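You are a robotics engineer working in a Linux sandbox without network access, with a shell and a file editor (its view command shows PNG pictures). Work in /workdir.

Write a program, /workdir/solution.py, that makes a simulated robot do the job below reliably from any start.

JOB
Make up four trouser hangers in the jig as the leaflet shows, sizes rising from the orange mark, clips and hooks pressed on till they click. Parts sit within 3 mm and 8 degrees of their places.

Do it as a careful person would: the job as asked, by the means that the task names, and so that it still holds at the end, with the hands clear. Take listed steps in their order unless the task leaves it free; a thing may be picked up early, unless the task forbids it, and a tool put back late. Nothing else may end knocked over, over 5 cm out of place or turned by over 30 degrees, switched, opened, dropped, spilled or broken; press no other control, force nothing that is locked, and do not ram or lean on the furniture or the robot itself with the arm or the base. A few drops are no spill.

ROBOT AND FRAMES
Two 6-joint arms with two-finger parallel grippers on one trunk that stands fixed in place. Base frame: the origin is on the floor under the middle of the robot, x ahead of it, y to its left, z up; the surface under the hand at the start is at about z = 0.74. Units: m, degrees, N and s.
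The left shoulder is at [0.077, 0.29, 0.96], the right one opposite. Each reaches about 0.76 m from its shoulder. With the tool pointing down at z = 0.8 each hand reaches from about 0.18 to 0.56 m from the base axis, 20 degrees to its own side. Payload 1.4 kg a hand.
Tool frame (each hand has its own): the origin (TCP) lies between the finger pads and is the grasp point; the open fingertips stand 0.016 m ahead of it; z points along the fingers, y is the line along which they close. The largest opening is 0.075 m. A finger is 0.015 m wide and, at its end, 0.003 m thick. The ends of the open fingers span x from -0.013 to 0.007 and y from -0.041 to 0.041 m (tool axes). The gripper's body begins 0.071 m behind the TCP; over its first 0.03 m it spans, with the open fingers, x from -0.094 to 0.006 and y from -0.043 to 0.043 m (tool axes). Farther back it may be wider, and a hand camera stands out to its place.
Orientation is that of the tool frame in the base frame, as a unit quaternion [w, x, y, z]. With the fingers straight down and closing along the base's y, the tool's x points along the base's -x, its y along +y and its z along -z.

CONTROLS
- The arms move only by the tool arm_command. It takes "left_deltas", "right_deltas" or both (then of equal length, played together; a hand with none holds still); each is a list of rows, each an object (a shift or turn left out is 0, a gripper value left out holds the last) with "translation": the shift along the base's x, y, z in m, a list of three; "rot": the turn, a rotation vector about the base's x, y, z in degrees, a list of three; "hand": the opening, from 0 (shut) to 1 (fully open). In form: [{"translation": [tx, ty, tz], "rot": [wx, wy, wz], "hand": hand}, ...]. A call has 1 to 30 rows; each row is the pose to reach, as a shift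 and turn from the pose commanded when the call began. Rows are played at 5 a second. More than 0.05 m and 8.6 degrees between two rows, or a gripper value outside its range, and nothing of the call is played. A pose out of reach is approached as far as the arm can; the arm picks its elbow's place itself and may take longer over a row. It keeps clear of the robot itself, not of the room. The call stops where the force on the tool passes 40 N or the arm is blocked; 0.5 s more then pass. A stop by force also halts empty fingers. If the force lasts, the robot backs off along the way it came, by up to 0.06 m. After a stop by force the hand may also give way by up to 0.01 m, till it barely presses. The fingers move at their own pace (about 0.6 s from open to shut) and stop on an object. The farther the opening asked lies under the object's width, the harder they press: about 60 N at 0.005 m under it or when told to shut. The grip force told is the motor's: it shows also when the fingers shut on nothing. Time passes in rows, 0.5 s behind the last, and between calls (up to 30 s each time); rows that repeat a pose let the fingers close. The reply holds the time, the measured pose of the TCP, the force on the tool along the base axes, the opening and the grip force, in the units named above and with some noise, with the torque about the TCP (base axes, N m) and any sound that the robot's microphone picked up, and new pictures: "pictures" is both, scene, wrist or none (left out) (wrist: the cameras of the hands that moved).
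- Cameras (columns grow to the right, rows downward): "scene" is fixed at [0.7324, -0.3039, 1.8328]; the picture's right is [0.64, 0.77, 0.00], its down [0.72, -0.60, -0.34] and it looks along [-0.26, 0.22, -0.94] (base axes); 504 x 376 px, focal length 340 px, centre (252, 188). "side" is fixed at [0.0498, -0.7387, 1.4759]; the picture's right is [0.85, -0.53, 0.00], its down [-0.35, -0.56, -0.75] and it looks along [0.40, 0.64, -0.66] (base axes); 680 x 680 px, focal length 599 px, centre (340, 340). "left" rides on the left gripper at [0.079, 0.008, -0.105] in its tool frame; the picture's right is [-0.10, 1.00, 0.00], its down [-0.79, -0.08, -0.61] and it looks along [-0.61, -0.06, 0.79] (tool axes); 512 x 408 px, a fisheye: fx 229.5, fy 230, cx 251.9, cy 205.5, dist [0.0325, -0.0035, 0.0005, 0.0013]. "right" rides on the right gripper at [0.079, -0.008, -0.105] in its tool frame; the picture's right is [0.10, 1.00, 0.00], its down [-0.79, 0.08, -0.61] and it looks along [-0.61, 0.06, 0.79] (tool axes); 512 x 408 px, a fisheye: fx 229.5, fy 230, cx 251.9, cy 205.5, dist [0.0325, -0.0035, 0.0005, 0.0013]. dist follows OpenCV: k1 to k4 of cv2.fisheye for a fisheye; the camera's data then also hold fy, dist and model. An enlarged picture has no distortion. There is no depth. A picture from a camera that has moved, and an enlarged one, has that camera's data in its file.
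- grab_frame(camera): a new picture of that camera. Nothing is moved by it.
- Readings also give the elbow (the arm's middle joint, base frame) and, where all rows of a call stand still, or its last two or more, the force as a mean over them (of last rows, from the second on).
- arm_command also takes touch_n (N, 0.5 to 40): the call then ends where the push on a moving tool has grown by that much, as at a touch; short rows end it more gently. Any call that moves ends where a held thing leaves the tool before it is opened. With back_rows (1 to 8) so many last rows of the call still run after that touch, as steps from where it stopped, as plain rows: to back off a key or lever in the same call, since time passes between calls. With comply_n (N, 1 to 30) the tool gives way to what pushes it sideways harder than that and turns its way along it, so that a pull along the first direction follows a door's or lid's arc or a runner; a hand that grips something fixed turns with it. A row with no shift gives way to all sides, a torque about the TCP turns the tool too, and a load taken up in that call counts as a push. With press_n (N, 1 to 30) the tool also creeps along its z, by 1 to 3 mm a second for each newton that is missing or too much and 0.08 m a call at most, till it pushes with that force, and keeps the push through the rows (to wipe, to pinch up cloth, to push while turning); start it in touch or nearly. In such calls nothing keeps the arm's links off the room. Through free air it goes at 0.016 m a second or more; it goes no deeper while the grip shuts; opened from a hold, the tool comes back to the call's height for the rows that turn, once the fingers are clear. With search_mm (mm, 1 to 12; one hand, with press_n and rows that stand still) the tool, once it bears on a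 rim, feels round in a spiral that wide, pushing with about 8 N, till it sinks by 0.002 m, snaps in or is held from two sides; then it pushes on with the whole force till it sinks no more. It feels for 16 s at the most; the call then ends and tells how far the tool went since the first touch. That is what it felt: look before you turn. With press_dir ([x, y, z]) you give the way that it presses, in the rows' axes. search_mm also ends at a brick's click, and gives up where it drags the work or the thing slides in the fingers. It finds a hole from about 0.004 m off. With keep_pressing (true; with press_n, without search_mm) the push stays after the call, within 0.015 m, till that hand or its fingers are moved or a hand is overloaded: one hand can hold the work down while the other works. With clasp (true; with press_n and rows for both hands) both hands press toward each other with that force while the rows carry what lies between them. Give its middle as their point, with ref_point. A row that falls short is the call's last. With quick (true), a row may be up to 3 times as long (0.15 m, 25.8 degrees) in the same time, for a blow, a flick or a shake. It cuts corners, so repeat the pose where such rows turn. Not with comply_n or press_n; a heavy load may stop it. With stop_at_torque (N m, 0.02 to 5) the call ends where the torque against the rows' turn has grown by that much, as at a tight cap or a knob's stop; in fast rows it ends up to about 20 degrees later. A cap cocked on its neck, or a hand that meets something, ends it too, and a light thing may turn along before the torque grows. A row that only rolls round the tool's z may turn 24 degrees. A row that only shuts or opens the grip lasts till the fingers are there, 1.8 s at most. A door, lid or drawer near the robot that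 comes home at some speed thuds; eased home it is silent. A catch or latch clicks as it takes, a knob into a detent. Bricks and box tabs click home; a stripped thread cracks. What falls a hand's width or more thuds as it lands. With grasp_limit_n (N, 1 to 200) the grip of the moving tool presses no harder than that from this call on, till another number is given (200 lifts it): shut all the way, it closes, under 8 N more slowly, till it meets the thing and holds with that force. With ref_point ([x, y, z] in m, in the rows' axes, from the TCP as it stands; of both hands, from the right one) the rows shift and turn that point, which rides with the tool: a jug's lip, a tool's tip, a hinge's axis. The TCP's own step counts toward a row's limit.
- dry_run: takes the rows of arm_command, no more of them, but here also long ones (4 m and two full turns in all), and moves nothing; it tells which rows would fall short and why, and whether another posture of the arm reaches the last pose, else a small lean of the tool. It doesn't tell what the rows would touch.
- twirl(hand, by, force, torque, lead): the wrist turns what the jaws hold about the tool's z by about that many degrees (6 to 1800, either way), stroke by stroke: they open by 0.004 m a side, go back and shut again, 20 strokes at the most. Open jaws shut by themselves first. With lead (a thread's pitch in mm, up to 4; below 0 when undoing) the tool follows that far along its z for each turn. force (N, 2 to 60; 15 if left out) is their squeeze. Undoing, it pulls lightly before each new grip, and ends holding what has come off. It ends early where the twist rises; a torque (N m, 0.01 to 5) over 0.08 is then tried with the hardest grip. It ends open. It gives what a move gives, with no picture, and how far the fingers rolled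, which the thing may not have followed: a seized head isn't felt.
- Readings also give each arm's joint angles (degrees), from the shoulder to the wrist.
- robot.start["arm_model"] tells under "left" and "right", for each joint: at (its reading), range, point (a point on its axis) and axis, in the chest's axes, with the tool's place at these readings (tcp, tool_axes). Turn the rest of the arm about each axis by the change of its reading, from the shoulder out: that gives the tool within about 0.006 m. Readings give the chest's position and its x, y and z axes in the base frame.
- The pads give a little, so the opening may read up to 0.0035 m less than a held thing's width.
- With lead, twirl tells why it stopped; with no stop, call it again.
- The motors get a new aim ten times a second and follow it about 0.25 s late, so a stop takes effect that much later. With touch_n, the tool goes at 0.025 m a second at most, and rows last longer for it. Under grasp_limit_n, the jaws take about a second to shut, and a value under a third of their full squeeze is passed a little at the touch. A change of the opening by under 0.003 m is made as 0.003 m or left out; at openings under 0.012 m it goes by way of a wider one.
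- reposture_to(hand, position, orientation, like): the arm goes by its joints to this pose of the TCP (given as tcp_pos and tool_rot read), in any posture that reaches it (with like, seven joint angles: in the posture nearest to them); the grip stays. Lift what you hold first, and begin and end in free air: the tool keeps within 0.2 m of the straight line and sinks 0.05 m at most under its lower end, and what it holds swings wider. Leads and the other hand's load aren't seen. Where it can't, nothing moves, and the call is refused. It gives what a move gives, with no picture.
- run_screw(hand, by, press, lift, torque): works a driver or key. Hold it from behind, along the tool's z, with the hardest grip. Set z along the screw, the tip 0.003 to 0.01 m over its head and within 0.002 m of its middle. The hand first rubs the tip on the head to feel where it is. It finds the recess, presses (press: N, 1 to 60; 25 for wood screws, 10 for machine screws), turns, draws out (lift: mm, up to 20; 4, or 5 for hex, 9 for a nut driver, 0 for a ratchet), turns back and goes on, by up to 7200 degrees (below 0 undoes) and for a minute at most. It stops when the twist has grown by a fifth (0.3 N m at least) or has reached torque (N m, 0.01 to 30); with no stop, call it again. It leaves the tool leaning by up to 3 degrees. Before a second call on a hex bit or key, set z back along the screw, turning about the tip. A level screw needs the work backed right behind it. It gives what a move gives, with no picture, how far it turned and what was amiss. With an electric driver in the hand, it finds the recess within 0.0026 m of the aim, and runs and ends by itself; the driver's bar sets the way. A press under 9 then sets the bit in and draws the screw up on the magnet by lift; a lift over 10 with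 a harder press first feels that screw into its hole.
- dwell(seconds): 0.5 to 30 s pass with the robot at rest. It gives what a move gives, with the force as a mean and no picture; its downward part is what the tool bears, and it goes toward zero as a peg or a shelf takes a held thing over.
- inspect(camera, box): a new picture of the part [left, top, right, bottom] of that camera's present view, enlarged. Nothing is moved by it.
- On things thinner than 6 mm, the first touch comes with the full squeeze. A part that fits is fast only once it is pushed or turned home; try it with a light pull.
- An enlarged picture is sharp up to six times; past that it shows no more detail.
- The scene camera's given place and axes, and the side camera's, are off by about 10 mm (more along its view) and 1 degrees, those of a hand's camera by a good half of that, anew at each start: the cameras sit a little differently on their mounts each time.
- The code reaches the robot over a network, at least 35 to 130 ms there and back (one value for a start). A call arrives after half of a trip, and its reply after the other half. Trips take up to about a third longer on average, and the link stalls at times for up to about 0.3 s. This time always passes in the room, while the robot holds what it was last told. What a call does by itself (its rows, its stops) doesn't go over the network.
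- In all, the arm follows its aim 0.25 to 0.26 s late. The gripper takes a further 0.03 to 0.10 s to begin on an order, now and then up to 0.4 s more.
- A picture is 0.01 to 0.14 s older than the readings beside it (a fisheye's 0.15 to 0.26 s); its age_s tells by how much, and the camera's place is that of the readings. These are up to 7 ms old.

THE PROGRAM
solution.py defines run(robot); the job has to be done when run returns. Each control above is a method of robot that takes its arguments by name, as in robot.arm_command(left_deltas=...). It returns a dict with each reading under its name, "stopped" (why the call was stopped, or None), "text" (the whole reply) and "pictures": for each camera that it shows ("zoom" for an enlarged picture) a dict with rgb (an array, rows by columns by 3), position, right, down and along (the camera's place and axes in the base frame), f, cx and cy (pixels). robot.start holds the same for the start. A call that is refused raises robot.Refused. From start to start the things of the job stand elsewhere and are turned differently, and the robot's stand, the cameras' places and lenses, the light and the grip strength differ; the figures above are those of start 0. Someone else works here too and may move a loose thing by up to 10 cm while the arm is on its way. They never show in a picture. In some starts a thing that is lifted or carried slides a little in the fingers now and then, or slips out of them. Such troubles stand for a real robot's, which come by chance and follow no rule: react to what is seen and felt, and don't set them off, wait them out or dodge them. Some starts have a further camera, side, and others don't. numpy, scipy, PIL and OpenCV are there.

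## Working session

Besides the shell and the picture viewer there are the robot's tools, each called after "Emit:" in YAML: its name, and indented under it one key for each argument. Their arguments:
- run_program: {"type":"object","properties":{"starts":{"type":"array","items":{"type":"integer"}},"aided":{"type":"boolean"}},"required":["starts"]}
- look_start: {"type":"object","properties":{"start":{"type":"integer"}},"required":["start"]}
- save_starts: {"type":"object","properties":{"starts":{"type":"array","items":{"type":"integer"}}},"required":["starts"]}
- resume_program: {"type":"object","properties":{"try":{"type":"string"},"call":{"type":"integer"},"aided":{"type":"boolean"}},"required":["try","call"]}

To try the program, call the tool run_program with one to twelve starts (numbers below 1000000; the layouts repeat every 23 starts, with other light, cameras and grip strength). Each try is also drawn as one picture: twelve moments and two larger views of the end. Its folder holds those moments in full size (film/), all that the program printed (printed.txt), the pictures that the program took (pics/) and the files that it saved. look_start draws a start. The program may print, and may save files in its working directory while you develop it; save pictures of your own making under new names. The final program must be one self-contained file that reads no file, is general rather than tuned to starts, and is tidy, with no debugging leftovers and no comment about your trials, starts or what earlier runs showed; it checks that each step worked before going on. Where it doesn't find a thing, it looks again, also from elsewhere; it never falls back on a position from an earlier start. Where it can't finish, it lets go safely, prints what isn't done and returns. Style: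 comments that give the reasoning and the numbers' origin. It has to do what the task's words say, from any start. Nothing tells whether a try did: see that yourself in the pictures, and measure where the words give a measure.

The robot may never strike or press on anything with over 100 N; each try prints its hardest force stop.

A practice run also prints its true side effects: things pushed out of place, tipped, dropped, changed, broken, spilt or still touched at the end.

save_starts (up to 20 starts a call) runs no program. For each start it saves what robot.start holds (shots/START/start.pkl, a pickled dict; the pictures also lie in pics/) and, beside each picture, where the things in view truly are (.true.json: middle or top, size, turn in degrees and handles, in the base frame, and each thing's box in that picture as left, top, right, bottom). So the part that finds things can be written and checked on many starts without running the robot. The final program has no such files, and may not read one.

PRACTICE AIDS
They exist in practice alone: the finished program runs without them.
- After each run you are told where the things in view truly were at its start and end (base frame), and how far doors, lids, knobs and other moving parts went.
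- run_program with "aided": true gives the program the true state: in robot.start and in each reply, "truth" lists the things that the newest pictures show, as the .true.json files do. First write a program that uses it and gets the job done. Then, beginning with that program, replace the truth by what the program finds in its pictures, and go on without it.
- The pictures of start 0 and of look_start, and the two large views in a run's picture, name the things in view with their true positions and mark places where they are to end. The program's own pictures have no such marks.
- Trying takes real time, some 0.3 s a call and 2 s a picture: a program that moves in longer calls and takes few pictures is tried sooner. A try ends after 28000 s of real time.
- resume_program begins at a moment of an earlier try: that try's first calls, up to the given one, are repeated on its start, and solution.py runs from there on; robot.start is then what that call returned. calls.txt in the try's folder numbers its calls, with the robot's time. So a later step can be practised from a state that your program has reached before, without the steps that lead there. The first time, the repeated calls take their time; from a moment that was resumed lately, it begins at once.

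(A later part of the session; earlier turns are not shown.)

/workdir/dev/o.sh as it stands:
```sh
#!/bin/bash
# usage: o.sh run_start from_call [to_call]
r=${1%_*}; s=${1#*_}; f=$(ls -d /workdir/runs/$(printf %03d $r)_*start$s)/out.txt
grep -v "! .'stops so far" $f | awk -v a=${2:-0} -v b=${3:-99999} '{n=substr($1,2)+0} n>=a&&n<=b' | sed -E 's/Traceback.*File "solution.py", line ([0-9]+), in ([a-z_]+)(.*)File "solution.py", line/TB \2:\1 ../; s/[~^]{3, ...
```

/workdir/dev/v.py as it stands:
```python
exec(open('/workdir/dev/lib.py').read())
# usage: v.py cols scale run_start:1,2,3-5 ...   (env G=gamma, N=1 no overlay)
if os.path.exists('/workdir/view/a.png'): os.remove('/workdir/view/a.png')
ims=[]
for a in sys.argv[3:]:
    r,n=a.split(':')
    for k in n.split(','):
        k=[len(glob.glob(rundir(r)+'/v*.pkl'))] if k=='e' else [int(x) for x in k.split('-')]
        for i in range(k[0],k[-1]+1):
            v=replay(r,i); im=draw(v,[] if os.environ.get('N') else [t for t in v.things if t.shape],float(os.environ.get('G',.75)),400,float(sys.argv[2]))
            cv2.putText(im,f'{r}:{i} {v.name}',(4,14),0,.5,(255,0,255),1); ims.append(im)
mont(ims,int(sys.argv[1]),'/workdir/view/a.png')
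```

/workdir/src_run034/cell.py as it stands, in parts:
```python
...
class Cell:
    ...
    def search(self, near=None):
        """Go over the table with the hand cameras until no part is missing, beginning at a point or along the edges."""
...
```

View /workdir/view/a.png

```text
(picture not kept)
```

```bash
cd /workdir; W=175 dev/o.sh 34_150 360 470 | grep -v " press " | head -70; cat src/parts.py | sed -n 1,81p
```

```text
c360 p82 held clip [65 65] [-1.1 1.5 0.5] [-0.7 0.2 -1.2]
c360 p83 step fit 1.0 L hold[0 0 45] w22 y0 l38 t0
c362 p83 jig left 0.82 [-0.4 -0.3 -0.8 0.1 0 -0.2] 1
c363 p84 held clip [64 64] [-0.6 0.1 0.3] [-0.1 -0.5 0.2]
c364 p85 target bar [67 69] [0.7 -0.7 -0.2] [0 -0.9 0]
c369 p86 hop [0 0 0] [0.4 -0.1 -0.1] -7.6 [0.3 0.0 -0.4]
c370 p86 down [0.4 -0.2 10.9 0.2 0.2 0.1] [-1.2 1.7 0.3]
c373 p86 check_seat clip [65 65] [0.9 -2.2 2.4] [-0.1 -0.3 0.4]
c373 p87 seated 3.4 [-0.1 -0.3 0.4]
c376 p87 poke 5.0 L hold[0 0 45] w22 y0 l40 t0 [0.5 0.3 -0.4]
c380 p87 ! ['stopped in (left hand): the force on the tool passed its limit at 40 N
c382 p87 check_seat clip [68 68] [-0.2 0.2 -0.1] [-0 0 -0.3]
c382 p88 seated 3.2 [-0.1 -0.3 0.2]
c386 p88 poke 5.5 L hold[0 0 45] w22 y-14 l35 t0 [-1.6 1.3 2.6]
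c390 p88 ! ['heard: snap']
c392 p88 === right clip 3
c394 p88 examine clip [49 49 28 28] [-1.2 -2.6 1] at [-177.1 -395.3 10.2] [-1 -0.1 0.1] -0.3
c394 p89 route pass 4.2 R hold[0 0 10] w22 y-62 l14 t-3
c396 p89 pre clip [63 63] [0.8 0.9 -1.3] [1.8 -1.5 -0.2]
c401 p90 closed 0.0214 0.022 [6.7 2.9 -0.2 1.3 -1.2 -0.1] [0.3 1.3 9.7]
c403 p90 held clip [59 59] [1.6 -2.5 -0.8] [0.4 -0.8 0.5]
c403 p91 step pass 4.0 L hold[0 0 45] w22
c406 p91 offer clip [53 54] [0.5 -2.6 -0.5] [-0.3 0.4 -0.6]
c411 p92 closed 0.0214 0.022 [0.6 0.4 -0.4 0.1 0.3 0.1] [-0.4 0.2 -1.4]
c414 p92 held clip [59 59] [-0.2 0.7 0.6] [-0.4 -0.2 -0.3]
c414 p93 step fit 0.2 L hold[0 0 45] w22 y0 l29 t0
c416 p93 jig left 0.78 [-0.6 -0.7 -0.1 0.1 0.1 -0.2] 1
c417 p94 held clip [60 60] [0.1 -0 -0.3] [0.1 0.5 0.3]
c418 p95 target bar [79 80] [0.3 0.2 -0.1] [0 -0.6 0]
c425 p96 hop [0 0 0] [-0.9 0.7 0.2] -6.1 [0.7 0.0 0.6]
c426 p96 down [-0.3 0.8 9.8 0.1 0.2 0.3] [1.3 -0.1 -0.2]
c429 p96 check_seat clip [62 62] [0.2 -0.5 1.7] [-0.1 -0.1 0.9]
c429 p97 seated 1.8 [-0.1 -0.1 0.9]
c433 p97 poke 5.0 L hold[0 0 45] w22 y0 l29 t0 [-0.6 0.4 -0.4]
c451 p97 check_seat clip [59 59] [0.3 0.1 -0.4] [-0 -0.1 -1.7]
c451 p98 seated 1.5 [-0.1 -0.2 -0.8]
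c456 p98 poke 5.0 L hold[0 0 45] w22 y0 l29 t0 [0.8 0.7 0.4]

# ---------------------------------------------------------------- the parts, in mm
def jig_pieces():
    pieces = [box((-115, 115), (-130, 130), (0, 4)), box((-115.2, -101), (-70, 70), (0, 4.3))]
    gaps = [-118.85, -90, -30, 30, 90, 118.85]
    for s in (-1, 1):
        pieces.append(box((-115, 115), (s * 110, s * 130), (4, 41)))
        pieces.append([(x, s * y, z) for x in (-115, 115)
                       for y, z in ((120.6, 41), (130, 41), (130, 52), (122.7, 52), (120.6, 48.6))])
        pieces += [box((a + 3.85, b - 3.85), (s * 110, s * 120.6), (41, 48.6))
                   + box((a + 5.85, b - 5.85), (s * 110, s * 120.6), (52,)) for a, b in zip(gaps, gaps[1:])]
    return pieces


SOCKETS = [(95, 187 + 66 * k) for k in range(4)]
PEGS = [(x, -190 - 62 * k) for x in (-55, -135) for k in range(4)]


def board_pieces():
    """The board that the jig is fixed to, with its holders for hooks, clips and bars."""
    return ([box((-190, 150), (-430, 430), (-10, 0))]
            + [lathe([(r, 0), (r, z)], 16, at) for at in SOCKETS for r, z in ((7.8, 15.7), (2.6, 16))]
            + [box((x - 3, x + 3), (y - 12, y + 12), (0, 18)) for x, y in PEGS]
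            + [box((x + s * 4.5, x + s * 9.5), (y - 5.5, y + 5.5), (0, 10))
               for x in range(-145, 12, 52) for y in (245, 335) for s in (-1, 1)])


def bar_pieces(sides=24):
    bumps = [[(x, s * at + y, z) for x in (-3.6, 3.6) for y, z in ((-3.5, 17.5), (0, 22.5), (3.5, 17.5))]
             for s in (-1, 1) for at in (60.5, 89.5)]
    return [box((-3.45, 3.45), (-119.8, 119.8), (0.7, 17.5)), lathe([(10, 3.7), (10, 21.1)], sides),
            lathe([(5.9, 21.1), (5.9, 38)], sides), lathe([(2.5, 37), (2.5, 38.25)], 12)] + bumps


def clip_pieces():
    pieces = [box((-8.1, 8.1), (-11, 11), (41, 45))]
    jaw, tab = ((6, 0), (8.1, 0), (8.1, 41), (4, 41), (4, 4.4)), ((4.6, 45), (8.1, 45), (9.5, 55.7), (6.9, 56))
    for s in (-1, 1):
        for profile in jaw, tab:
            pieces.append([(s * x, y, z) for y in (-11, 11) for x, z in profile])
        pieces.append(box((s * 8.1, s * 8.7), (-4, 4), (20, 44)))
    return pieces


def marker_pieces(sides=24):
    return [lathe([(11, 0), (11, 16)], sides), lathe([(6.4, -0.25), (6.4, 16.25)], sides)]


LOOP_Z, LOOP_R = 72.7, 20.3
WIRE = np.array([(0, 30.3), (0, 45.9)] + [(-LOOP_R * math.cos(a), LOOP_Z + LOOP_R * math.sin(a))
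                                        for a in np.linspace(-71, 200, 15) * DEG])


def hook_pieces(sides=24):
    runs = np.diff(WIRE, axis=0)
    runs /= norm(runs, axis=1)[:, None]
    mitres = np.vstack([runs[:1], runs]) + np.vstack([runs, runs[-1:]])
    mitres *= 2 / (mitres * mitres).sum(1)[:, None]
    rings = [[(a, y + b * v, z - b * u) for a, b, _ in lathe([(1.6, 0)], sides // 2)]
             for (y, z), (u, v) in zip(WIRE, mitres)]
    return [lathe([(1.3, 0), (2, 1.2), (2, 14)], sides // 2), lathe([(7.5, 14), (7.5, 27.3), (3.8, 30.3)], sides)] + \
        [a + b for a, b in zip(rings, rings[1:])]


def finger_pieces(s):
    """The finger on side s of the tool, with its pad in the plane y = 0."""
    sections = ((14.5, -5.5, 0, 2.9), (-11.4, -26.9, 0.5, 7.5), (-37.8, -51.4, 2.5, 17.9), (-53, -98, 3.5, 23),
                (-71, -98, 4, 24))
    levels = [box((back, 7), (s * inner, s * outer), (z,)) for z, back, inner, outer in sections]
    return [a + b for a, b in zip(levels, levels[1:])]


JIG, BAR, CLIP = Shape(jig_pieces() + board_pieces(), 2.5), Shape(bar_pieces()), Shape(clip_pieces(), 0.8)
MARKER, HOOK = Shape(marker_pieces(), 0.7), Shape(hook_pieces(), fuzz=0.45)
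# A clip's outline is nearly the same end for end: only its steel spring and its bridge tell which is the top.
CLIP.telltale = cKDTree(CLIP.points).query(CLIP.points * [1, 1, -1] + [0, 0, 0.056])[0] > 0.002
JIG_CORNERS = np.array(box((-115, 115), (-130, 130), (0, 52))) / 1000
FINGERS = [Shape(finger_pieces(s)) for s in (-1, 1)]
# The plate that the arms stand on, as it hides the table's near edge from the hand cameras.
PLATE = Shape([box((-100, 175), (-480, 480), (790, 862))], 50)
PALM = Shape([box((-97, 7), (-44, 44), (-90, -64))], 6)
```

```bash
cd /workdir; W=175 dev/o.sh 34_147 66 76; grep -n "class Part" -A75 src/survey.py
```

```text
c66 p18 examine hook [63 65] [0.5 1.4 -0.6] at [124.4 278.1 5.5] [1 -0 -0.1] -1.1
c66 p19 === bring out clip 20
c68 p19 NOTE leaning 42 42
c68 p19 examine clip [42 42 34 34] [-0.6 0.7 -0.7] at [-203.3 -19.8 3.8] [-0.9 -0.3 0.1] 0.2
c68 p20 route lay 24.4 R hold[0 0 28] w56 y-11 l-6 t-1
c73 p20 closed 0.056 0.056 [0.3 -0.1 -0.2 -0.3 -0.2 0.2] [-0.5 -0.8 2.7]
c74 p20 ! ['heard: thud' 'stopped in (right hand): the held thing left the tool
c74 p20 TROUBLE the right arm was stopped (stopped in row 7 (right hand): the held thing left the tool; the commanded pose is now the measured one) follow<line<pick<take_up<br
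c75 p20 held clip [0 0] [0 0 0] [0 0 0]
c76 p21 NOTE swung 0 -30 [0 0 0 0 0 0]
210:class Part(Thing):
211-    def __init__(self, kind, T, cov=None):
212-        super().__init__(kind.shape, T, cov)
213-        self.kind, self.score, self.hidden, self.troubles = kind, 0.0, 0.0, 0
214-
215-    def centre(self):
216-        return apply(self.T, self.kind.centre)
217-
218-    def doubt(self, mm, degrees, axes=np.eye(3), pivot=None):
219-        """Set the covariance from a doubt about the place of the centre (or a pivot) and the turn about it."""
220-        lever = np.eye(6)
221-        lever[:3, 3:] = np.cross(np.eye(3), self.T[:3, 3] - (self.centre() if pivot is None else pivot)).T
222-        self.cov = lever @ spread(mm, degrees, axes) @ lever.T
223-
224-    def let_rest(self, jig):
225-        """Tilt and lower the part as its weight would, on the ground under it."""
226-        centre = self.centre()
227-        points = apply(self.T, self.kind.coarse)
228-        slopes = np.linspace(-1, 1, 25) * np.abs(np.linspace(-1, 1, 25)) * 0.3
229-        slopes = np.array([(a, b) for a in slopes for b in slopes])
230-        lift = ((ground(jig, points) - points[:, 2]) - slopes @ (points - centre)[:, :2].T).max(1)
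231-        k = np.argmin(lift + 0.001 * norm(slopes, axis=1))
232-        self.T = pose(rot([slopes[k, 1], -slopes[k, 0], 0]), centre + [0, 0, lift[k]]) @ pose(None, -centre) @ self.T
233-
234-    def likeness(self, balance):
235-        """A function that tells how well the colours within and beyond an edge suit this part's outline."""
236-        def coloured(inside, outside):
237-            # Gloss pales a marker's colour toward its rim, so only the change across the edge counts.
238-            change = sum(w * (a - b) for w, a, b in zip(self.kind.hue, tints(inside), tints(outside)))
239-            return 0.1 + 0.9 * ramp(change, -0.02, 0.1)
240-
241-        def grey(inside, outside):
242-            within, beyond = (colour_share(self.kind.name, rgb * balance) for rgb in (inside, outside))
243-            return 0.1 + 0.9 * ramp(within - beyond, -0.5, 0) * ramp(within, 0, 0.5)
244-
245-        return darker_inside if self.shape is CLIP else coloured if self.shape is MARKER else grey
246-
247-    def match(self, view):
248-        """Fit the part to a hand camera's picture. A true fit scores 0.4 to 0.7, with its inner edges counted in."""
249-        fit = Fit(self)
250-        self.score = (fit.observe(view, self, self.likeness(view.balance), need=0.2) + fit.support) / 2
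251-        return self
252-
253-    def adopt(self, fitted, view):
254-        self.T, self.cov, self.score = fitted.T, fitted.cov, fitted.score
255-        if self.shape is MARKER and print_upright(view, self) < -0.1:
256-            say('NOTE flipped', self.kind.name)  #D
257-            self.T = self.flipped()
258-
259-    def flipped(self):
260-        middle = apply(self.T, (0, 0, 0.028 if self.shape is CLIP else 0.008))
261-        return turned(self.T, rot(math.pi * self.T[:3, 0]), middle)
262-
263-
264-def label(size):
265-    """The print on a third of a marker's wall, unrolled at 4 pixels a millimetre: a digit and a Y, 8 mm high."""
266-    band = np.zeros((56, 92), np.float32)
267-    for sign, left, width in ((str(size), 0, 24), ('Y', 26, 29)):
268-        big = cv2.putText(np.zeros((140, 140), np.uint8), sign, (20, 115), cv2.FONT_HERSHEY_SIMPLEX, 4, 255, 4)
269-        big = cv2.dilate(big, np.ones((11, 11), np.uint8))
270-        x, y, w, h = cv2.boundingRect(big)
271-        band[12:44, left:left + width] = cv2.resize(big[y:y + h, x:x + w], (width, 32), interpolation=cv2.INTER_AREA)
272-    return cv2.GaussianBlur(np.tile(band, 3), (0, 0), 1)
273-
274-
275-for each, size, hue in zip(MARKERS, (2, 4, 6, 8), ((-0.3, 1), (-1, 0.3), (-0.7, -0.7), (1, -0.2))):
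276-    each.label, each.hue = label(size), hue
277-
278-
279-def print_upright(view, marker):
280-    """Some 0.2 to 0.4 if a marker's print is the way up that it is thought to be, as much below zero if it is not."""
281-    eye = apply(inv(marker.T), view.T[:3, 3]) - marker.kind.centre
282-    if abs(unit(eye)[2]) > 0.88:
283-        return 0.0
284-    turn, z = np.meshgrid(math.atan2(eye[1], eye[0]) + np.arange(-44, 44) / 44, np.arange(55.5, 8, -1) / 4000)
285-    points = apply(marker.T, np.dstack([0.011 * np.cos(turn), 0.011 * np.sin(turn), z]))
```

```bash
cd /workdir; W=120 dev/o.sh 34_150 376 392 | grep "press\|poke"; W=120 dev/o.sh 34_150 433 520 | grep "press\|poke\|!" | awk '/poke/{n=0} {n++; if(n<3|| n%3==0 || /!/)print}' | head -50; python3 dev/v.py 3 0.6 34_147:19,20,e 34_150:96,97,99
```

```text
c376 p87 poke 5.0 L hold[0 0 45] w22 y0 l40 t0 [0.5 0.3 -0.4]
c377 p87 press 4 [-1.2 1.7 -3.3] [1.0 -1.0 4.0]
c378 p87 press 8 [-1.2 2.3 -4.7] [1.9 -1.5 7.2]
c379 p87 press 12 [-2.5 4.3 -7.1] [2.8 -2.0 9.0]
c386 p88 poke 5.5 L hold[0 0 45] w22 y-14 l35 t0 [-1.6 1.3 2.6]
c387 p88 press 4 [-3.2 1.9 -5.4] [1.0 0.4 2.5]
c388 p88 press 8 [-4.3 1.4 -7.4] [1.0 -0.5 6.3]
c389 p88 press 12 [-5.2 2.7 -9.4] [1.0 -1.3 10.2]
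c390 p88 press 16 [-5.9 2.7 -10.7] [4.8 -3.1 10.1]
c433 p97 poke 5.0 L hold[0 0 45] w22 y0 l29 t0 [-0.6 0.4 -0.4]
c434 p97 press 4 [-2.4 1.5 -3.7] [0.8 -0.2 1.8]
c435 p97 press 8 [-3.1 1.9 -4.7] [2.3 -3.0 5.0]
c438 p97 press 20 [-36.7 21.5 -28.9] [-2.0 1.2 -0.2]
c441 p97 press 32 [-48 28.7 -38.3] [2.7 -1.6 3.9]
c444 p97 press 44 [-50.8 28.9 -42.1] [3.9 -2.2 10.4]
c447 p97 press 56 [-54.2 30.1 -46.4] [9.7 -4.6 16.2]
c456 p98 poke 5.0 L hold[0 0 45] w22 y0 l29 t0 [0.8 0.7 0.4]
c457 p98 press 4 [-1.1 2.3 -3.2] [0.2 -0.5 1.6]
c458 p98 press 8 [0.5 4.2 -4.7] [1.7 0.1 6.6]
c461 p98 press 20 [-35.7 22.9 -29.7] [1.6 -1.0 -0.5]
c464 p98 press 32 [-47.7 29.8 -37.9] [0.8 0.0 2.6]
c467 p98 press 44 [-49.8 30.9 -42.6] [5.1 -3.3 10.9]
c470 p98 press 56 [-53.2 32.4 -46.5] [9.3 -5.0 17.1]
c478 p99 poke 5.0 L hold[0 0 45] w22 y0 l29 t0 [-0.4 0.4 0.8]
c479 p99 press 4 [0.9 2 -2.8] [0.6 -0.5 3.8]
c480 p99 press 8 [0.6 3.3 -3.9] [2.2 -0.6 3.7]
c483 p99 press 20 [-35.6 23.4 -29.9] [-0.1 -0.3 0.1]
c486 p99 press 32 [-47 29.9 -38] [3.2 -1.5 3.0]
c489 p99 press 44 [-49.9 30 -42.3] [3.6 -2.0 11.8]
c492 p99 press 56 [-53.2 31.4 -46.1] [9.2 -4.7 17.2]
c501 p100 poke 5.0 L hold[0 0 45] w22 y0 l29 t0 [0.9 -1.2 0.8]
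c502 p100 press 4 [-1.8 1.8 -3.9] [-1.2 2.6 1.7]
c503 p100 press 8 [-1 4.2 -5] [0.1 -0.2 3.9]
c506 p100 press 20 [-34.1 21.1 -28.3] [0.9 -1.0 0.8]
c509 p100 press 32 [-47.7 27.7 -38.4] [2.9 -1.2 4.6]
c512 p100 press 44 [-50.1 28.8 -42.1] [4.7 -2.2 7.7]
c515 p100 press 56 [-53.4 30 -45.8] [9.4 -5.0 17.9]
```

View /workdir/view/a.png

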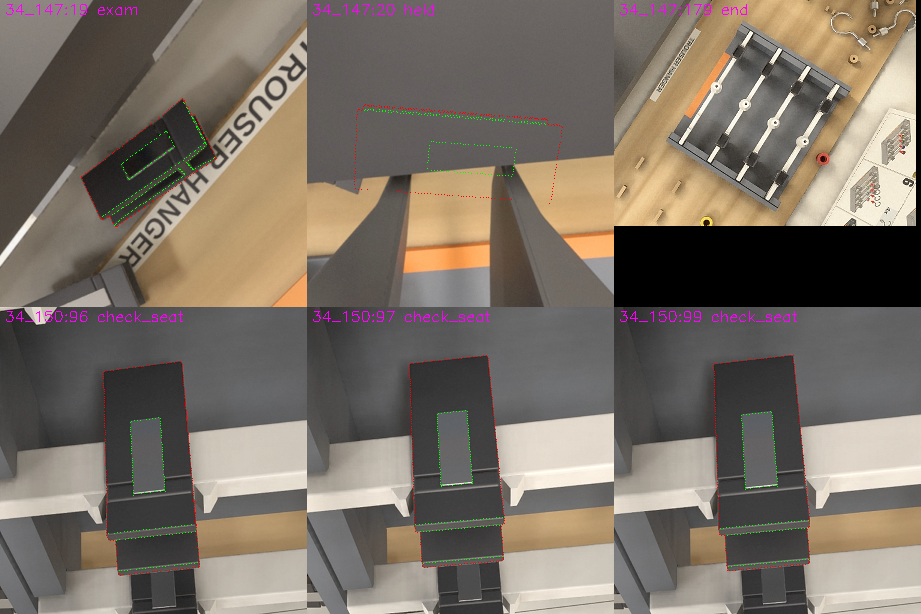

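```bash
cd /workdir; cat > dev/pk.py <<'E'
import re,glob,collections,numpy as np
S=collections.defaultdict(lambda:[0,0,0,0]);tl=[]
for f in sorted(glob.glob('runs/0[23][0-9]_start*/out.txt')):
    if int(f[5:8])<24: continue
    L=open(f).read().split('\n');seat=''
    for i,l in enumerate(L):
        if '===' in l: seat=l.split('=== ')[1]
        if 'seated' in l and seat.startswith('bar'):
            m=re.search(r'seated (\S+) \[(.*?)\]',l); tl.append([float(m[1])]+[float(v) for v in m[2].split()]+[f[5:18]])
        m=re.search(r'poke \S+ (\w) .* y(-?\d+) l(-?\d+)',l)
        if m:
            j=i+1;res=None;far=0
            while j<len(L) and (' press ' in L[j] or ' ! ' in L[j]):
                if 'snap' in L[j]: res=0
                if 'passed its limit' in L[j] and res is None: res=1
                mm=re.search(r'press \d+ \[(.*?)\]',L[j])
                if mm: far=max(far,np.linalg.norm([float(v) for v in mm[1].split()]))
                j+=1
            if res is None: res=2 if far>30 else 3
            key=(m[1], seat.split()[0], 10*round(int(m[3])/10))
            S[key][res]+=1
            if res==0: S['far',min(int(far/4)*4,40)][0]+=1
for k in sorted(S,key=str): print(k,S[k])
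a=np.array([t[:4] for t in tl]); print(len(a),np.percentile(np.abs(a),[50,90,97],axis=0).round(1)); print([t for t in tl if abs(t[1])>0.9 or t[0]>3])
E
python3 dev/pk.py; grep -n "def ground" -A14 src/survey.py; cat dev/lib.py | head -60
```

```text
69:def ground(jig, points):
70-    """The height of the table, the board or the jig's floor under each point."""
71-    local = apply(inv(jig), points)
72-    x, y = local[..., 0], np.abs(local[..., 1])
73-    return TABLE_TOP + 0.01 * ((np.abs(x + 0.02) < 0.17) & (y < 0.43)) + 0.004 * ((np.abs(x) < 0.115) & (y < 0.13))
74-
75-
76-def off_table(jig, points):
77-    """Where a view from above shows the floor, or the leaflet, whose drawings are easily taken for parts."""
78-    x, y, _ = np.moveaxis(apply(inv(jig), points), -1, 0)
79-    return (x < -0.27) | (y < -0.48) | (x > 0.215) & (np.abs(y + 0.04) < 0.26)
80-
81-
82-def colour_share(name, rgb):
83-    """How well colours, in which the table is grey, suit a part: 0 to 1."""
import sys,time,pickle,glob
sys.path.insert(0,'/workdir/dev')
from lg import *
from truth import things
import os
for _f in 'kin fit parts arm survey plan route cell job main'.split():
    if os.path.exists(f'/workdir/src/{_f}.py'): exec(compile(open(f'/workdir/src/{_f}.py').read(),_f+'.py','exec'))
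np.set_printoptions(precision=2,suppress=True,linewidth=170)
U=np.array([1000,1000,1000,57.3,57.3,57.3])
def draw(v,things,gamma=.7,most=900,scale=1):
    im=np.ascontiguousarray((255*(v.raw[...,::-1].clip(0,255)/255)**gamma).astype(np.uint8))
    if scale!=1: im=cv2.resize(im,None,fx=scale,fy=scale,interpolation=cv2.INTER_CUBIC)
    for t in things:
        P,o,ol,_=v.edges(t,most)
        for u,k in zip((v.project(P)+.5)*scale,ol): im[int(u[1]),int(u[0])]=(0,0,255) if k else (0,255,0)
    return im
SH=dict(JIG=JIG,BAR=BAR,CLIP=CLIP,MARKER=MARKER,HOOK=HOOK,F0=FINGERS[0],F1=FINGERS[1],PALM=PALM)
def rundir(r):
    a,b=r.split('_'); return glob.glob(f'/workdir/runs/{int(a):03d}_*start{b}')[0]
def unpack(t):
    K={k.name:k for k in KINDS}; o=Part(K[t[1]],t[2],t[3]) if t[1] else Thing(SH.get(t[0]),t[2],t[3]); o.prior0=t[4]; return o
def replay(r,n):
    d=pickle.load(open(f'{rundir(r)}/v{n:03d}.pkl','rb'))
    v=View(dict(rgb=cv2.imdecode(d['jpg'],1),f=d['f'],cx=d['centre'][0]+.5,cy=d['centre'][1]+.5),d['T'])
    v.screens=[unpack(t) for t in d['screens'] if t[0]]; v.things=[unpack(t) for t in d['things']]; v.balance=d['balance']; v.name=d['name']; v.id=f'{r}:{n}'; return v
def replays(runs,names=None,kind=None):
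    for r in runs:
        for f in sorted(glob.glob(rundir(r)+'/v*.pkl')):
            d=pickle.load(open(f,'rb'))
            if (not names or d['name'] in names) and (not kind or (d['things'] and kind in (d['things'][0][1] or ''))): yield replay(r,int(f[-7:-4]))
from mont import mont
def load_job(r,n):
    """job restored offline from dump n of run r; readings are faked from the dump"""
    import types
    d=pickle.load(open(f'{rundir(r)}/d{n:04d}.pkl','rb')); st={}
    for s,q,g in zip(('left','right'),d['q'],d['gaps']):
        sg=-1 if s=='left' else 1; a=q/DEG
        st[s+'_joint angles']=[sg*a[0],a[1],0,a[2],a[3],sg*a[4]+90,sg*a[5]]; st[s+'_tcp_pos']=fk(s,q)[:3,3]; st[s+'_finger_gap']=g
    src=open('/workdir/exp/dbg.py').read(); exec(src[src.index('def restore'):src.index('def final_look')],globals())
    job=restore(types.SimpleNamespace(start=st),d); return job,job.seats[d['seat']]
_s=open('/workdir/exp/dbg.py').read(); exec(_s[_s.index('def desc'):_s.index('_call=')])
import json
def hand_views(r,job,lo,hi):
    """calibrated views of the program's own zoom pictures, by picture file number"""
    for f in sorted(glob.glob(rundir(r)+'/pics/*_zoom.json'),key=lambda f:int(os.path.basename(f).split('_')[0])):
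        n=int(os.path.basename(f).split('_')[0])
        if lo<=n<=hi:
            p=json.load(open(f)); p['rgb']=cv2.imread(f[:-4]+'png')[...,::-1].copy(); C=camera_pose(p)
            o=[]
            for a in job.arms:
                T=C@inv(a.nominal_mount); q=ik(a.side,T)
                if leeway(q)>-3 and p.get('camera',a.side)==a.side: o.append((a,q))
            for a,q in o:
                v=View(p,a.true_pose(q)@a.mount(),spread(1,.25)); v.screens=a.hand_things(a.true_pose(q)); v.balance=a.balance; v.n=n; v.arm=a; yield vTraceback (most recent call last):
  File "/workdir/dev/pk.py", line 9, in <module>
    m=re.search(r'seated (\S+) \[(.*?)\]',l); tl.append([float(m[1])]+[float(v) for v in m[2].split()]+[f[5:18]])
                                                               ~^^^
TypeError: 'NoneType' object is not subscriptable
```

```bash
cd /workdir; W=150 dev/o.sh 34_139 770 1045 | grep -v " press \| jig left\| jig right" | cut -d' ' -f1- | head -100
```

```text
c770 p166 check_seat yellow marker [80 80] [-0.7 -2.8 0.4] [0.3 -0.1 1.1]
c770 p167 seated 2.9 [0.3 -0.1 0]
c770 p167 === hook 4
c772 p167 examine hook [65 64] [1.4 0.9 -0.6] at [72.6 332.1 5.6] [1 0 -0.1] -0.9
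c772 p168 route pass 11.6 L hold[0 0 27] w15 y-30 l35 t0
c774 p168 pre hook [52 52] [0.3 -0.7 0.1] [1.4 -0.4 0.1]
c778 p169 closed 0.0134 0.015 [1 0.1 -0.2 -0.3 -0.3 0.2] [0.4 -0.3 1.3]
c780 p169 held hook [64 64] [-0.6 0 0.7] [-0.3 0.8 -0.7]
c780 p170 step pass 10.9 R hold[0 -9 91] w4
c784 p170 offer hook [66 68] [-0.5 1.9 1.3] [-0.1 -0.8 -1.3]
c787 p171 closed 0.0029 0.004 [0.9 -1.5 -0.6 0.1 -0.1 -0.1] [0.7 0.1 0.2]
c790 p171 held hook [65 65] [0.5 -0 -0] [0.1 0.6 -0.2]
c790 p172 step pass 6.0 L hold[0 0 27] w15
c794 p172 offer hook [31 10] [-0.1 -3.7 4.6] [2.5 -0.1 -0.9]
c794 p173 TROUBLE the part is not seen in the other hand hand_over
c795 p173 held hook [62 64] [1 -0.4 -0.5] [-1.4 -0.1 1.1]
c797 p174 step pass 7.9 L hold[0 0 27] w15
c801 p174 offer hook [41 43] [-3.7 -0.8 -2.6] [1.1 -0.4 -2.7]
c805 p175 closed 0.0132 0.015 [0.6 0.2 -0.3 -0.2 -0.1 -0.1] [-0.4 -0.6 0.4]
c808 p175 held hook [53 54] [-0.1 -0.8 0.4] [-4.6 1.1 0.2]
c808 p176 step fit 4.2 L hold[0 0 27] w15 y102 l-23 t0
c812 p177 held hook [56 52] [0.5 -2.1 -0.7] [0.2 -0.6 0.3]
c813 p178 target red marker [57 58] [-0.3 -1.4 0.1] [-0 0.1 -0]
c820 p179 TROUBLE a hook is kept off its seat thread<fit
c821 p179 held hook [49 45] [0.5 -1.6 -0.3] [4.8 0.5 1.6]
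c822 p180 step fit 6.6 L hold[0 0 27] w15 y100 l-29 t0
c825 p181 held hook [58 65] [-0 -1 0.4] [3.4 0.3 -0.8]
c826 p182 target red marker [30 32] [1.2 -0.7 -0] [0 -0.9 0]
c826 p183 TROUBLE a hook has turned in the fingers aim<fit
c827 p183 held hook [66 64] [0 -0.3 0.1] [1.6 0.1 -0]
c828 p184 step fit 8.2 L hold[0 0 27] w15 y101 l-33 t0
c831 p185 held hook [62 63] [0.1 -0.2 -0] [0.8 0 0.2]
c832 p186 target red marker [41 32] [1.2 -0.4 0.4] [0 0.1 -0]
c840 p187 hop [0 0 0] [0.2 -1.4 0.1] 1.4 [0.3 2.7 5.9]
c842 p187 held hook [63 65] [0.1 -0.6 -0.2] [2.6 0.5 1]
c851 p188 hop [0 0.3 -0] [-0.5 -1 0.1] 0.7 [2.1 1.3 3.5]
c853 p188 held hook [69 68] [-0.2 -0 -0.1] [0.4 -2.4 3.2]
c853 p189 TROUBLE a pose is out of reach joints_for<line<thread<fit
c854 p189 held hook [68 61] [0.1 -0 -0.3] [0.2 -0 0.4]
c855 p190 step fit 12.5 L hold[0 0 27] w15 y98 l-38 t2
c858 p191 held hook [75 78] [-0.5 0.1 -0.6] [0.1 -0.4 -2.8]
c859 p192 target red marker [37 34] [1.2 -1.3 0.1] [0 0.2 -0]
c868 p193 hop [0 0 0] [-0.2 -1.4 -0.2] 0.3 [2.4 1.4 5.4]
c870 p193 held hook [61 60] [0.6 -0.2 -0.1] [0.4 0.7 2.4]
c879 p194 hop [-0.1 0.2 -0] [1.7 -0.2 -0.3] -0.9 [1.1 1.2 3.5]
c881 p194 held hook [67 69] [-0.6 0.4 0] [-1.8 -0.7 -0.4]
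c890 p195 hop [-0.1 0.2 -0] [-0.9 0.7 0.1] -1.7 [1.0 1.7 5.3]
c892 p195 held hook [64 65] [0.5 -0.2 -0.2] [1.1 -0 -2.4]
c900 p196 hop [0.7 0.9 -0] [1.3 0.9 0.1] -1.7 [2.6 1.2 3.8]
c902 p196 held hook [58 53] [0.4 -0.1 -0.1] [0.7 0.5 2.3]
c911 p197 hop [-0.1 2 -0] [0.7 1.8 -0.3] -1.7 [0.2 0.9 3.5]
c913 p197 held hook [58 60] [0 0.1 -0.1] [-0.6 -0.8 -1.5]
c922 p198 hop [0.1 -0.1 0] [0.3 -0.1 -0] -2.5 [2.4 2.1 4.1]
c924 p198 held hook [59 63] [-0.6 0.4 0] [-1.3 -0.3 1.6]
c933 p199 hop [-1.8 -0.6 0] [-1.4 -0.7 0.1] -7.2 [1.4 1.1 0.7]
c934 p199 down [-1.5 -1 4.4 -0.3 -0.1 -0.3] [-2.6 0.4 0.9]
c966 p199 check_seat hook [35 51] [-1.5 1.5 7.5] [-1.2 -5 1.7]
c968 p200 NOTE leaning 6 8
c968 p200 examine hook [6 6] [0 0 0] at [88.5 1.5 109.5] [0.1 -0 1] 67.7
c968 p201 TROUBLE a hook is not in its seat check_seat<fit
c972 p201 candidate hook 0.49
c974 p201 examine hook [61 60] [0.2 1.2 -1.4] at [59.8 52.8 8.7] [1 0.1 -0.1] -4.3
c974 p202 NOTE afresh
c976 p202 examine bar [74] [-0.4 -0.5 -0.3] at [89.6 -0.5 50.7] [0 0 1] 35.7
c976 p203 bar ok 0.7 [0.3 -0.1 0]
c978 p203 examine hook [57 56] [0.7 -2.6 -1.2] at [-184.2 373 1.7] [1 0.2 -0.3] -4.8
c978 p204 route pass 15.8 L hold[0 0 27] w15 y-4 l14 t0
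c980 p204 pre hook [53 55] [2.1 0.2 0.7] [-0 0.1 -1.1]
c984 p205 closed 0.0137 0.015 [-0.3 0 -0.1 0.2 -0.1 0.1] [-0.4 0.8 0.5]
c986 p205 held hook [61 61] [-0.6 -0.1 0.9] [-4.5 2.4 -1.4]
c986 p206 step pass 14.0 R hold[0 -20 75] w4
c989 p206 offer hook [65 65] [-0.8 1.8 1.9] [-3.2 -2.2 0.3]
c993 p207 closed 0.0034 0.004 [-0 0.4 -0.3 0 -0.2 0.2] [0.0 -0.3 0.4]
c996 p207 held hook [59 45] [0.4 0.4 -0] [-0 0.1 0.5]
c996 p208 step pass 8.1 L hold[0 0 27] w15
c999 p208 offer hook [59 62] [-0.5 0.7 0.9] [-0.5 -0.6 3.1]
c1003 p209 closed 0.0132 0.015 [0.8 0.4 -0.1 0.3 -0.1 -0.1] [-0.6 -0.1 1.7]
c1006 p209 held hook [67 66] [-1.2 1.7 -0.2] [-1.2 -0.7 2.2]
c1006 p210 step fit 4.9 L hold[0 0 27] w15 y-77 l55 t0
c1009 p211 held hook [74 76] [-0.1 0.3 -0.1] [0.2 0.4 -0.1]
c1010 p212 target red marker [70 71] [-0.5 0.1 -0.6] [-0 -0 0]
c1019 p213 hop [0 0 0] [-0.6 0 -0.1] -1.4 [0.6 2.0 6.3]
c1021 p213 held hook [74 73] [-0 -0 -0] [0.5 0.1 -0.2]
c1027 p214 hop [0.8 -0.6 -0] [2.1 -0.7 0.1] -0.9 [1.5 2.2 4.2]
c1029 p214 held hook [73 72] [-0 -0 -0] [0.4 0 -0.1]
c1035 p215 hop [0.7 0.8 -0] [0.2 0.7 0.1] -4.7 [0.0 -0.1 0.0]
c1036 p215 down [-0.1 1 1.8 -0.2 -0.2 0.1] [-0.5 0.4 -0.3]
c1040 p215 ! ['heard: snap']
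c1043 p215 === hook 3
c1045 p215 examine hook [57 58] [-4.8 0.6 -0.1] at [-194 207 -0.6] [1 -0.1 0.1] -0.8
c1045 p216 route pass 13.1 L hold[0 0 27] w15 y43 l29 t-14
```

```bash
cd /workdir; sed -i "s/if 'seated' in l and/if ' seated ' in l and 'TROUBLE' not in l and/" dev/pk.py; python3 dev/pk.py; W=150 dev/o.sh 34_139 1323 1470 | grep -v " press \| jig left\| jig right\| hop \| held \|closed" | head -50; python3 dev/v.py 2 0.7 34_139:282,e
```

```text
c1323 p254 === hook 2
c1325 p254 examine hook [68 69] [-0.4 1.9 -1.3] at [148.9 395.3 -0.6] [1 0 0] -2.0
c1325 p255 route pass 14.7 L hold[0 0 27] w15 y39 l49 t18
c1327 p255 pre hook [62 62] [-0.7 1.5 1.4] [0.1 -0.3 0.2]
c1332 p257 step pass 7.5 R hold[0 -9 91] w4
c1335 p257 offer hook [46 52] [-0.6 3.6 1.4] [3.9 0.1 2.1]
c1342 p259 step pass 3.5 L hold[0 0 27] w15
c1346 p259 offer hook [30 32] [-3.4 -4.2 -4.7] [-2.7 1.6 1.2]
c1346 p260 TROUBLE the part is not seen in the other hand hand_over
c1349 p261 step pass 5.4 L hold[0 0 27] w15
c1353 p261 offer hook [32 31] [3.1 -1.1 0.3] [-2.5 -5.1 3.3]
c1353 p262 TROUBLE the part is not seen in the other hand hand_over
c1356 p263 step pass 8.5 L hold[0 0 27] w15
c1359 p263 offer hook [8 6] [0 0 0] [-0 -0 0]
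c1359 p264 TROUBLE the part is not seen in the other hand hand_over
c1362 p265 step pass 9.9 L hold[0 0 27] w15
c1366 p265 offer hook [10 29] [0 0 0] [-0 0 0]
c1366 p266 TROUBLE the part is not seen in the other hand hand_over
c1369 p267 NOTE afresh
c1373 p267 TROUBLE a hook had to be let go anyhow put_aside
c1377 p267 candidate hook 0.63
c1379 p267 examine hook [72 74] [1.5 -1 -0.9] at [97.5 -379.2 4.9] [-1 0.1 -0.1] -2.8
c1379 p268 NOTE afresh
c1382 p268 examine bar [72] [-0.3 0.7 -0.1] at [-30.3 0.7 50.9] [0 -0 1] 36.3
c1382 p269 bar ok 0.8 [-0.1 -0 -0.1]
c1384 p269 examine hook [69 71] [1.5 0.9 -0.2] at [99.1 -378.4 4.7] [-1 0 -0.1] -2.5
c1384 p270 route pass 13.5 R hold[0 0 27] w15 y-48 l49 t0
c1386 p270 pre hook [65 65] [-1 -0.7 -0.3] [0.8 -0.6 0.2]
c1393 p272 step pass 11.4 L hold[0 20 72] w4
c1396 p272 offer hook [64 47] [2.4 1.6 2.1] [0.1 -0 1.3]
c1404 p274 step pass 7.7 R hold[0 0 27] w15
c1409 p274 offer hook [59 57] [-0.9 2.5 -5.9] [0.2 0.3 -1.1]
c1417 p276 step fit 4.8 R hold[0 0 27] w15 y88 l55 t0
c1423 p279 target green marker [73 74] [0.4 1.2 0.8] [0 0.1 -0]
c1450 p282 down [-0.7 -1.5 0.2 0.1 0.2 0] [0.8 0.5 0.2]
c1456 p282 ! ['heard: snap']
c1459 p282 === hook 1
c1462 p282 examine hook [58 59] [-0.4 -1.4 -1.3] at [59.4 51.4 7.4] [1 0.1 -0.1] -5.0
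c1462 p283 TROUBLE no hand can take a hook as it lies take_up
c1466 p283 examine hook [60 59] [0.9 2.5 -0.7] at [60.4 53.9 6.7] [1 0.1 -0.1] -5.3
c1466 p284 TROUBLE no hand can take a hook as it lies take_up
c1470 p284 examine hook [65 63] [0.8 -0.2 -0.2] at [61.2 53.7 6.5] [1 0.1 -0.1] -5.2
c1470 p285 TROUBLE no hand can take a hook as it lies take_upTraceback (most recent call last):
  File "/workdir/dev/pk.py", line 9, in <module>
    m=re.search(r'seated (\S+) \[(.*?)\]',l); tl.append([float(m[1])]+[float(v) for v in m[2].split()]+[f[5:18]])
                                                               ~^^^
TypeError: 'NoneType' object is not subscriptable
```

View /workdir/view/a.png

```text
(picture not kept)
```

```bash
cd /workdir; sed -i "s/if ' seated ' in l and/if re.search(r'seated \\\\S+ \\\\[',l) and/" dev/pk.py; python3 dev/pk.py; W=110 dev/o.sh 34_139 934 966 | awk 'NR%3==1'; W=130 dev/o.sh 34_139 1085 1165 | grep -v " held " | awk '!/ press /||NR%4==1' | head -40; python3 dev/v.py 3 0.6 34_139:198,199,200
```

```text
('L', 'left', 0) [5, 0, 0, 0]
('L', 'left', 10) [43, 0, 0, 0]
('L', 'left', 20) [53, 0, 0, 0]
('L', 'left', 30) [13, 0, 0, 0]
('L', 'left', 40) [17, 0, 0, 0]
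('L', 'right', 10) [8, 0, 0, 0]
('L', 'right', 20) [22, 0, 0, 1]
('L', 'right', 30) [8, 0, 4, 1]
('L', 'right', 40) [34, 1, 0, 0]
('L', 'right', 50) [5, 0, 0, 0]
('L', 'right', 60) [2, 0, 0, 0]
('R', 'left', 0) [1, 0, 0, 0]
('R', 'left', 10) [5, 0, 0, 0]
('R', 'left', 20) [8, 1, 0, 0]
('R', 'left', 30) [3, 0, 0, 0]
('R', 'left', 40) [4, 0, 0, 0]
('R', 'left', 60) [2, 0, 0, 0]
('R', 'right', 0) [2, 0, 0, 0]
('R', 'right', 10) [19, 0, 0, 0]
('R', 'right', 20) [14, 0, 0, 0]
('R', 'right', 30) [11, 0, 0, 0]
('R', 'right', 40) [9, 0, 0, 0]
('R', 'right', 50) [1, 0, 0, 0]
('far', 0) [11, 0, 0, 0]
('far', 12) [27, 0, 0, 0]
('far', 16) [12, 0, 0, 0]
('far', 4) [127, 0, 0, 0]
('far', 8) [112, 0, 0, 0]
47 [[1.  0.1 0.4 0.1]
 [1.7 0.1 0.7 0.3]
 [2.  0.2 1.  0.3]]
[[3.9, -2.5, -1.1, 0.2, '034_start138/']]
c934 p199 down [-1.5 -1 4.4 -0.3 -0.1 -0.3] [-2.6 0.4 0.9]
c937 p199 press 12 [-1.8 3.7 -6.3] [-2.4 1.3 10.6]
c940 p199 press 24 [-3 4.6 -10.5] [0.3 0.7 20.4]
c943 p199 press 36 [-10 8.2 -19.2] [-0.2 -0.3 26.0]
c946 p199 press 48 [-20.8 29.6 -51.2] [0.0 -6.1 31.5]
c950 p199 press 8 [-2.3 4.5 -9.8] [2.0 0.1 3.4]
c953 p199 press 20 [-7.3 10 -16.9] [0.9 -0.8 13.3]
c956 p199 press 32 [-10.9 12.9 -23.3] [-0.1 -4.2 21.0]
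c959 p199 press 44 [-12.7 16.1 -31.9] [0.0 -8.0 26.5]
c962 p199 press 56 [-14.5 20 -39] [-0.4 -12.6 35.1]
c1089 p225 hop [0 0 0] [0.5 -0.2 0.1] -5.4 [-0.3 0.0 0.9]
c1090 p225 down [2.4 -2.7 6.9 -0.8 -0.8 0] [0.1 1.0 5.8]
c1099 p226 hop [-0.5 1.1 0] [-1.6 1.2 0.2] -7.0 [-0.5 0.1 0.0]
c1100 p226 down [-0.7 0.5 0.4 -0.1 -0 -0.1] [0.8 -0.5 -0.7]
c1101 p226 press 4 [-1 1.4 -3.8] [0.9 0.0 0.2]
c1105 p226 press 20 [-2.1 4.9 -8.5] [-0.2 -1.2 11.8]
c1109 p226 press 36 [-4.3 7 -14] [1.3 -2.5 23.1]
c1113 p226 press 52 [-6.3 9.1 -21.5] [0.2 -5.6 29.2]
c1118 p226 press 12 [-1.3 2 -3.7] [-0.9 -0.1 8.6]
c1122 p226 press 28 [-3.7 5.3 -8.6] [0.6 -3.0 20.8]
c1126 p226 press 44 [-5.8 7 -16.4] [2.7 -5.1 29.0]
c1131 p226 check_seat hook [64 65] [-1.3 1.7 0.4] [0.7 -0 1.7]
c1131 p227 seated 2.2 [0.7 -0 1.7]
c1131 p227 TROUBLE the hook 3 has not clicked fit
c1135 p227 examine hook [70 68] [0.6 -0.4 0.2] at [29.3 1.3 102.6] [-0 0.1 1] 60.7
c1135 p228 route fit 1.0 L hold[0 0 27] w15 y-75 l29 t0
c1137 p228 pre hook [65 70] [-1.2 -1.9 -0.3] [-3.6 -0.6 1.3]
c1141 p229 closed 0.0132 0.015 [0.1 -0.3 -1.6 0.2 0 0.2] [0.1 0.1 -0.4]
c1143 p230 step fit 0.3 L hold[0 0 27] w15 y-74 l29 t0
c1145 p230 jig left 0.53 [0.4 -1.4 0.7 0 -0 -0.1] 2
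c1147 p232 target blue marker [76 76] [-0.8 0.7 0.4] [-0 0 0]
c1156 p233 hop [0 0 0] [0.9 -0.6 -0.2] -1.8 [0.1 0.6 5.9]
```

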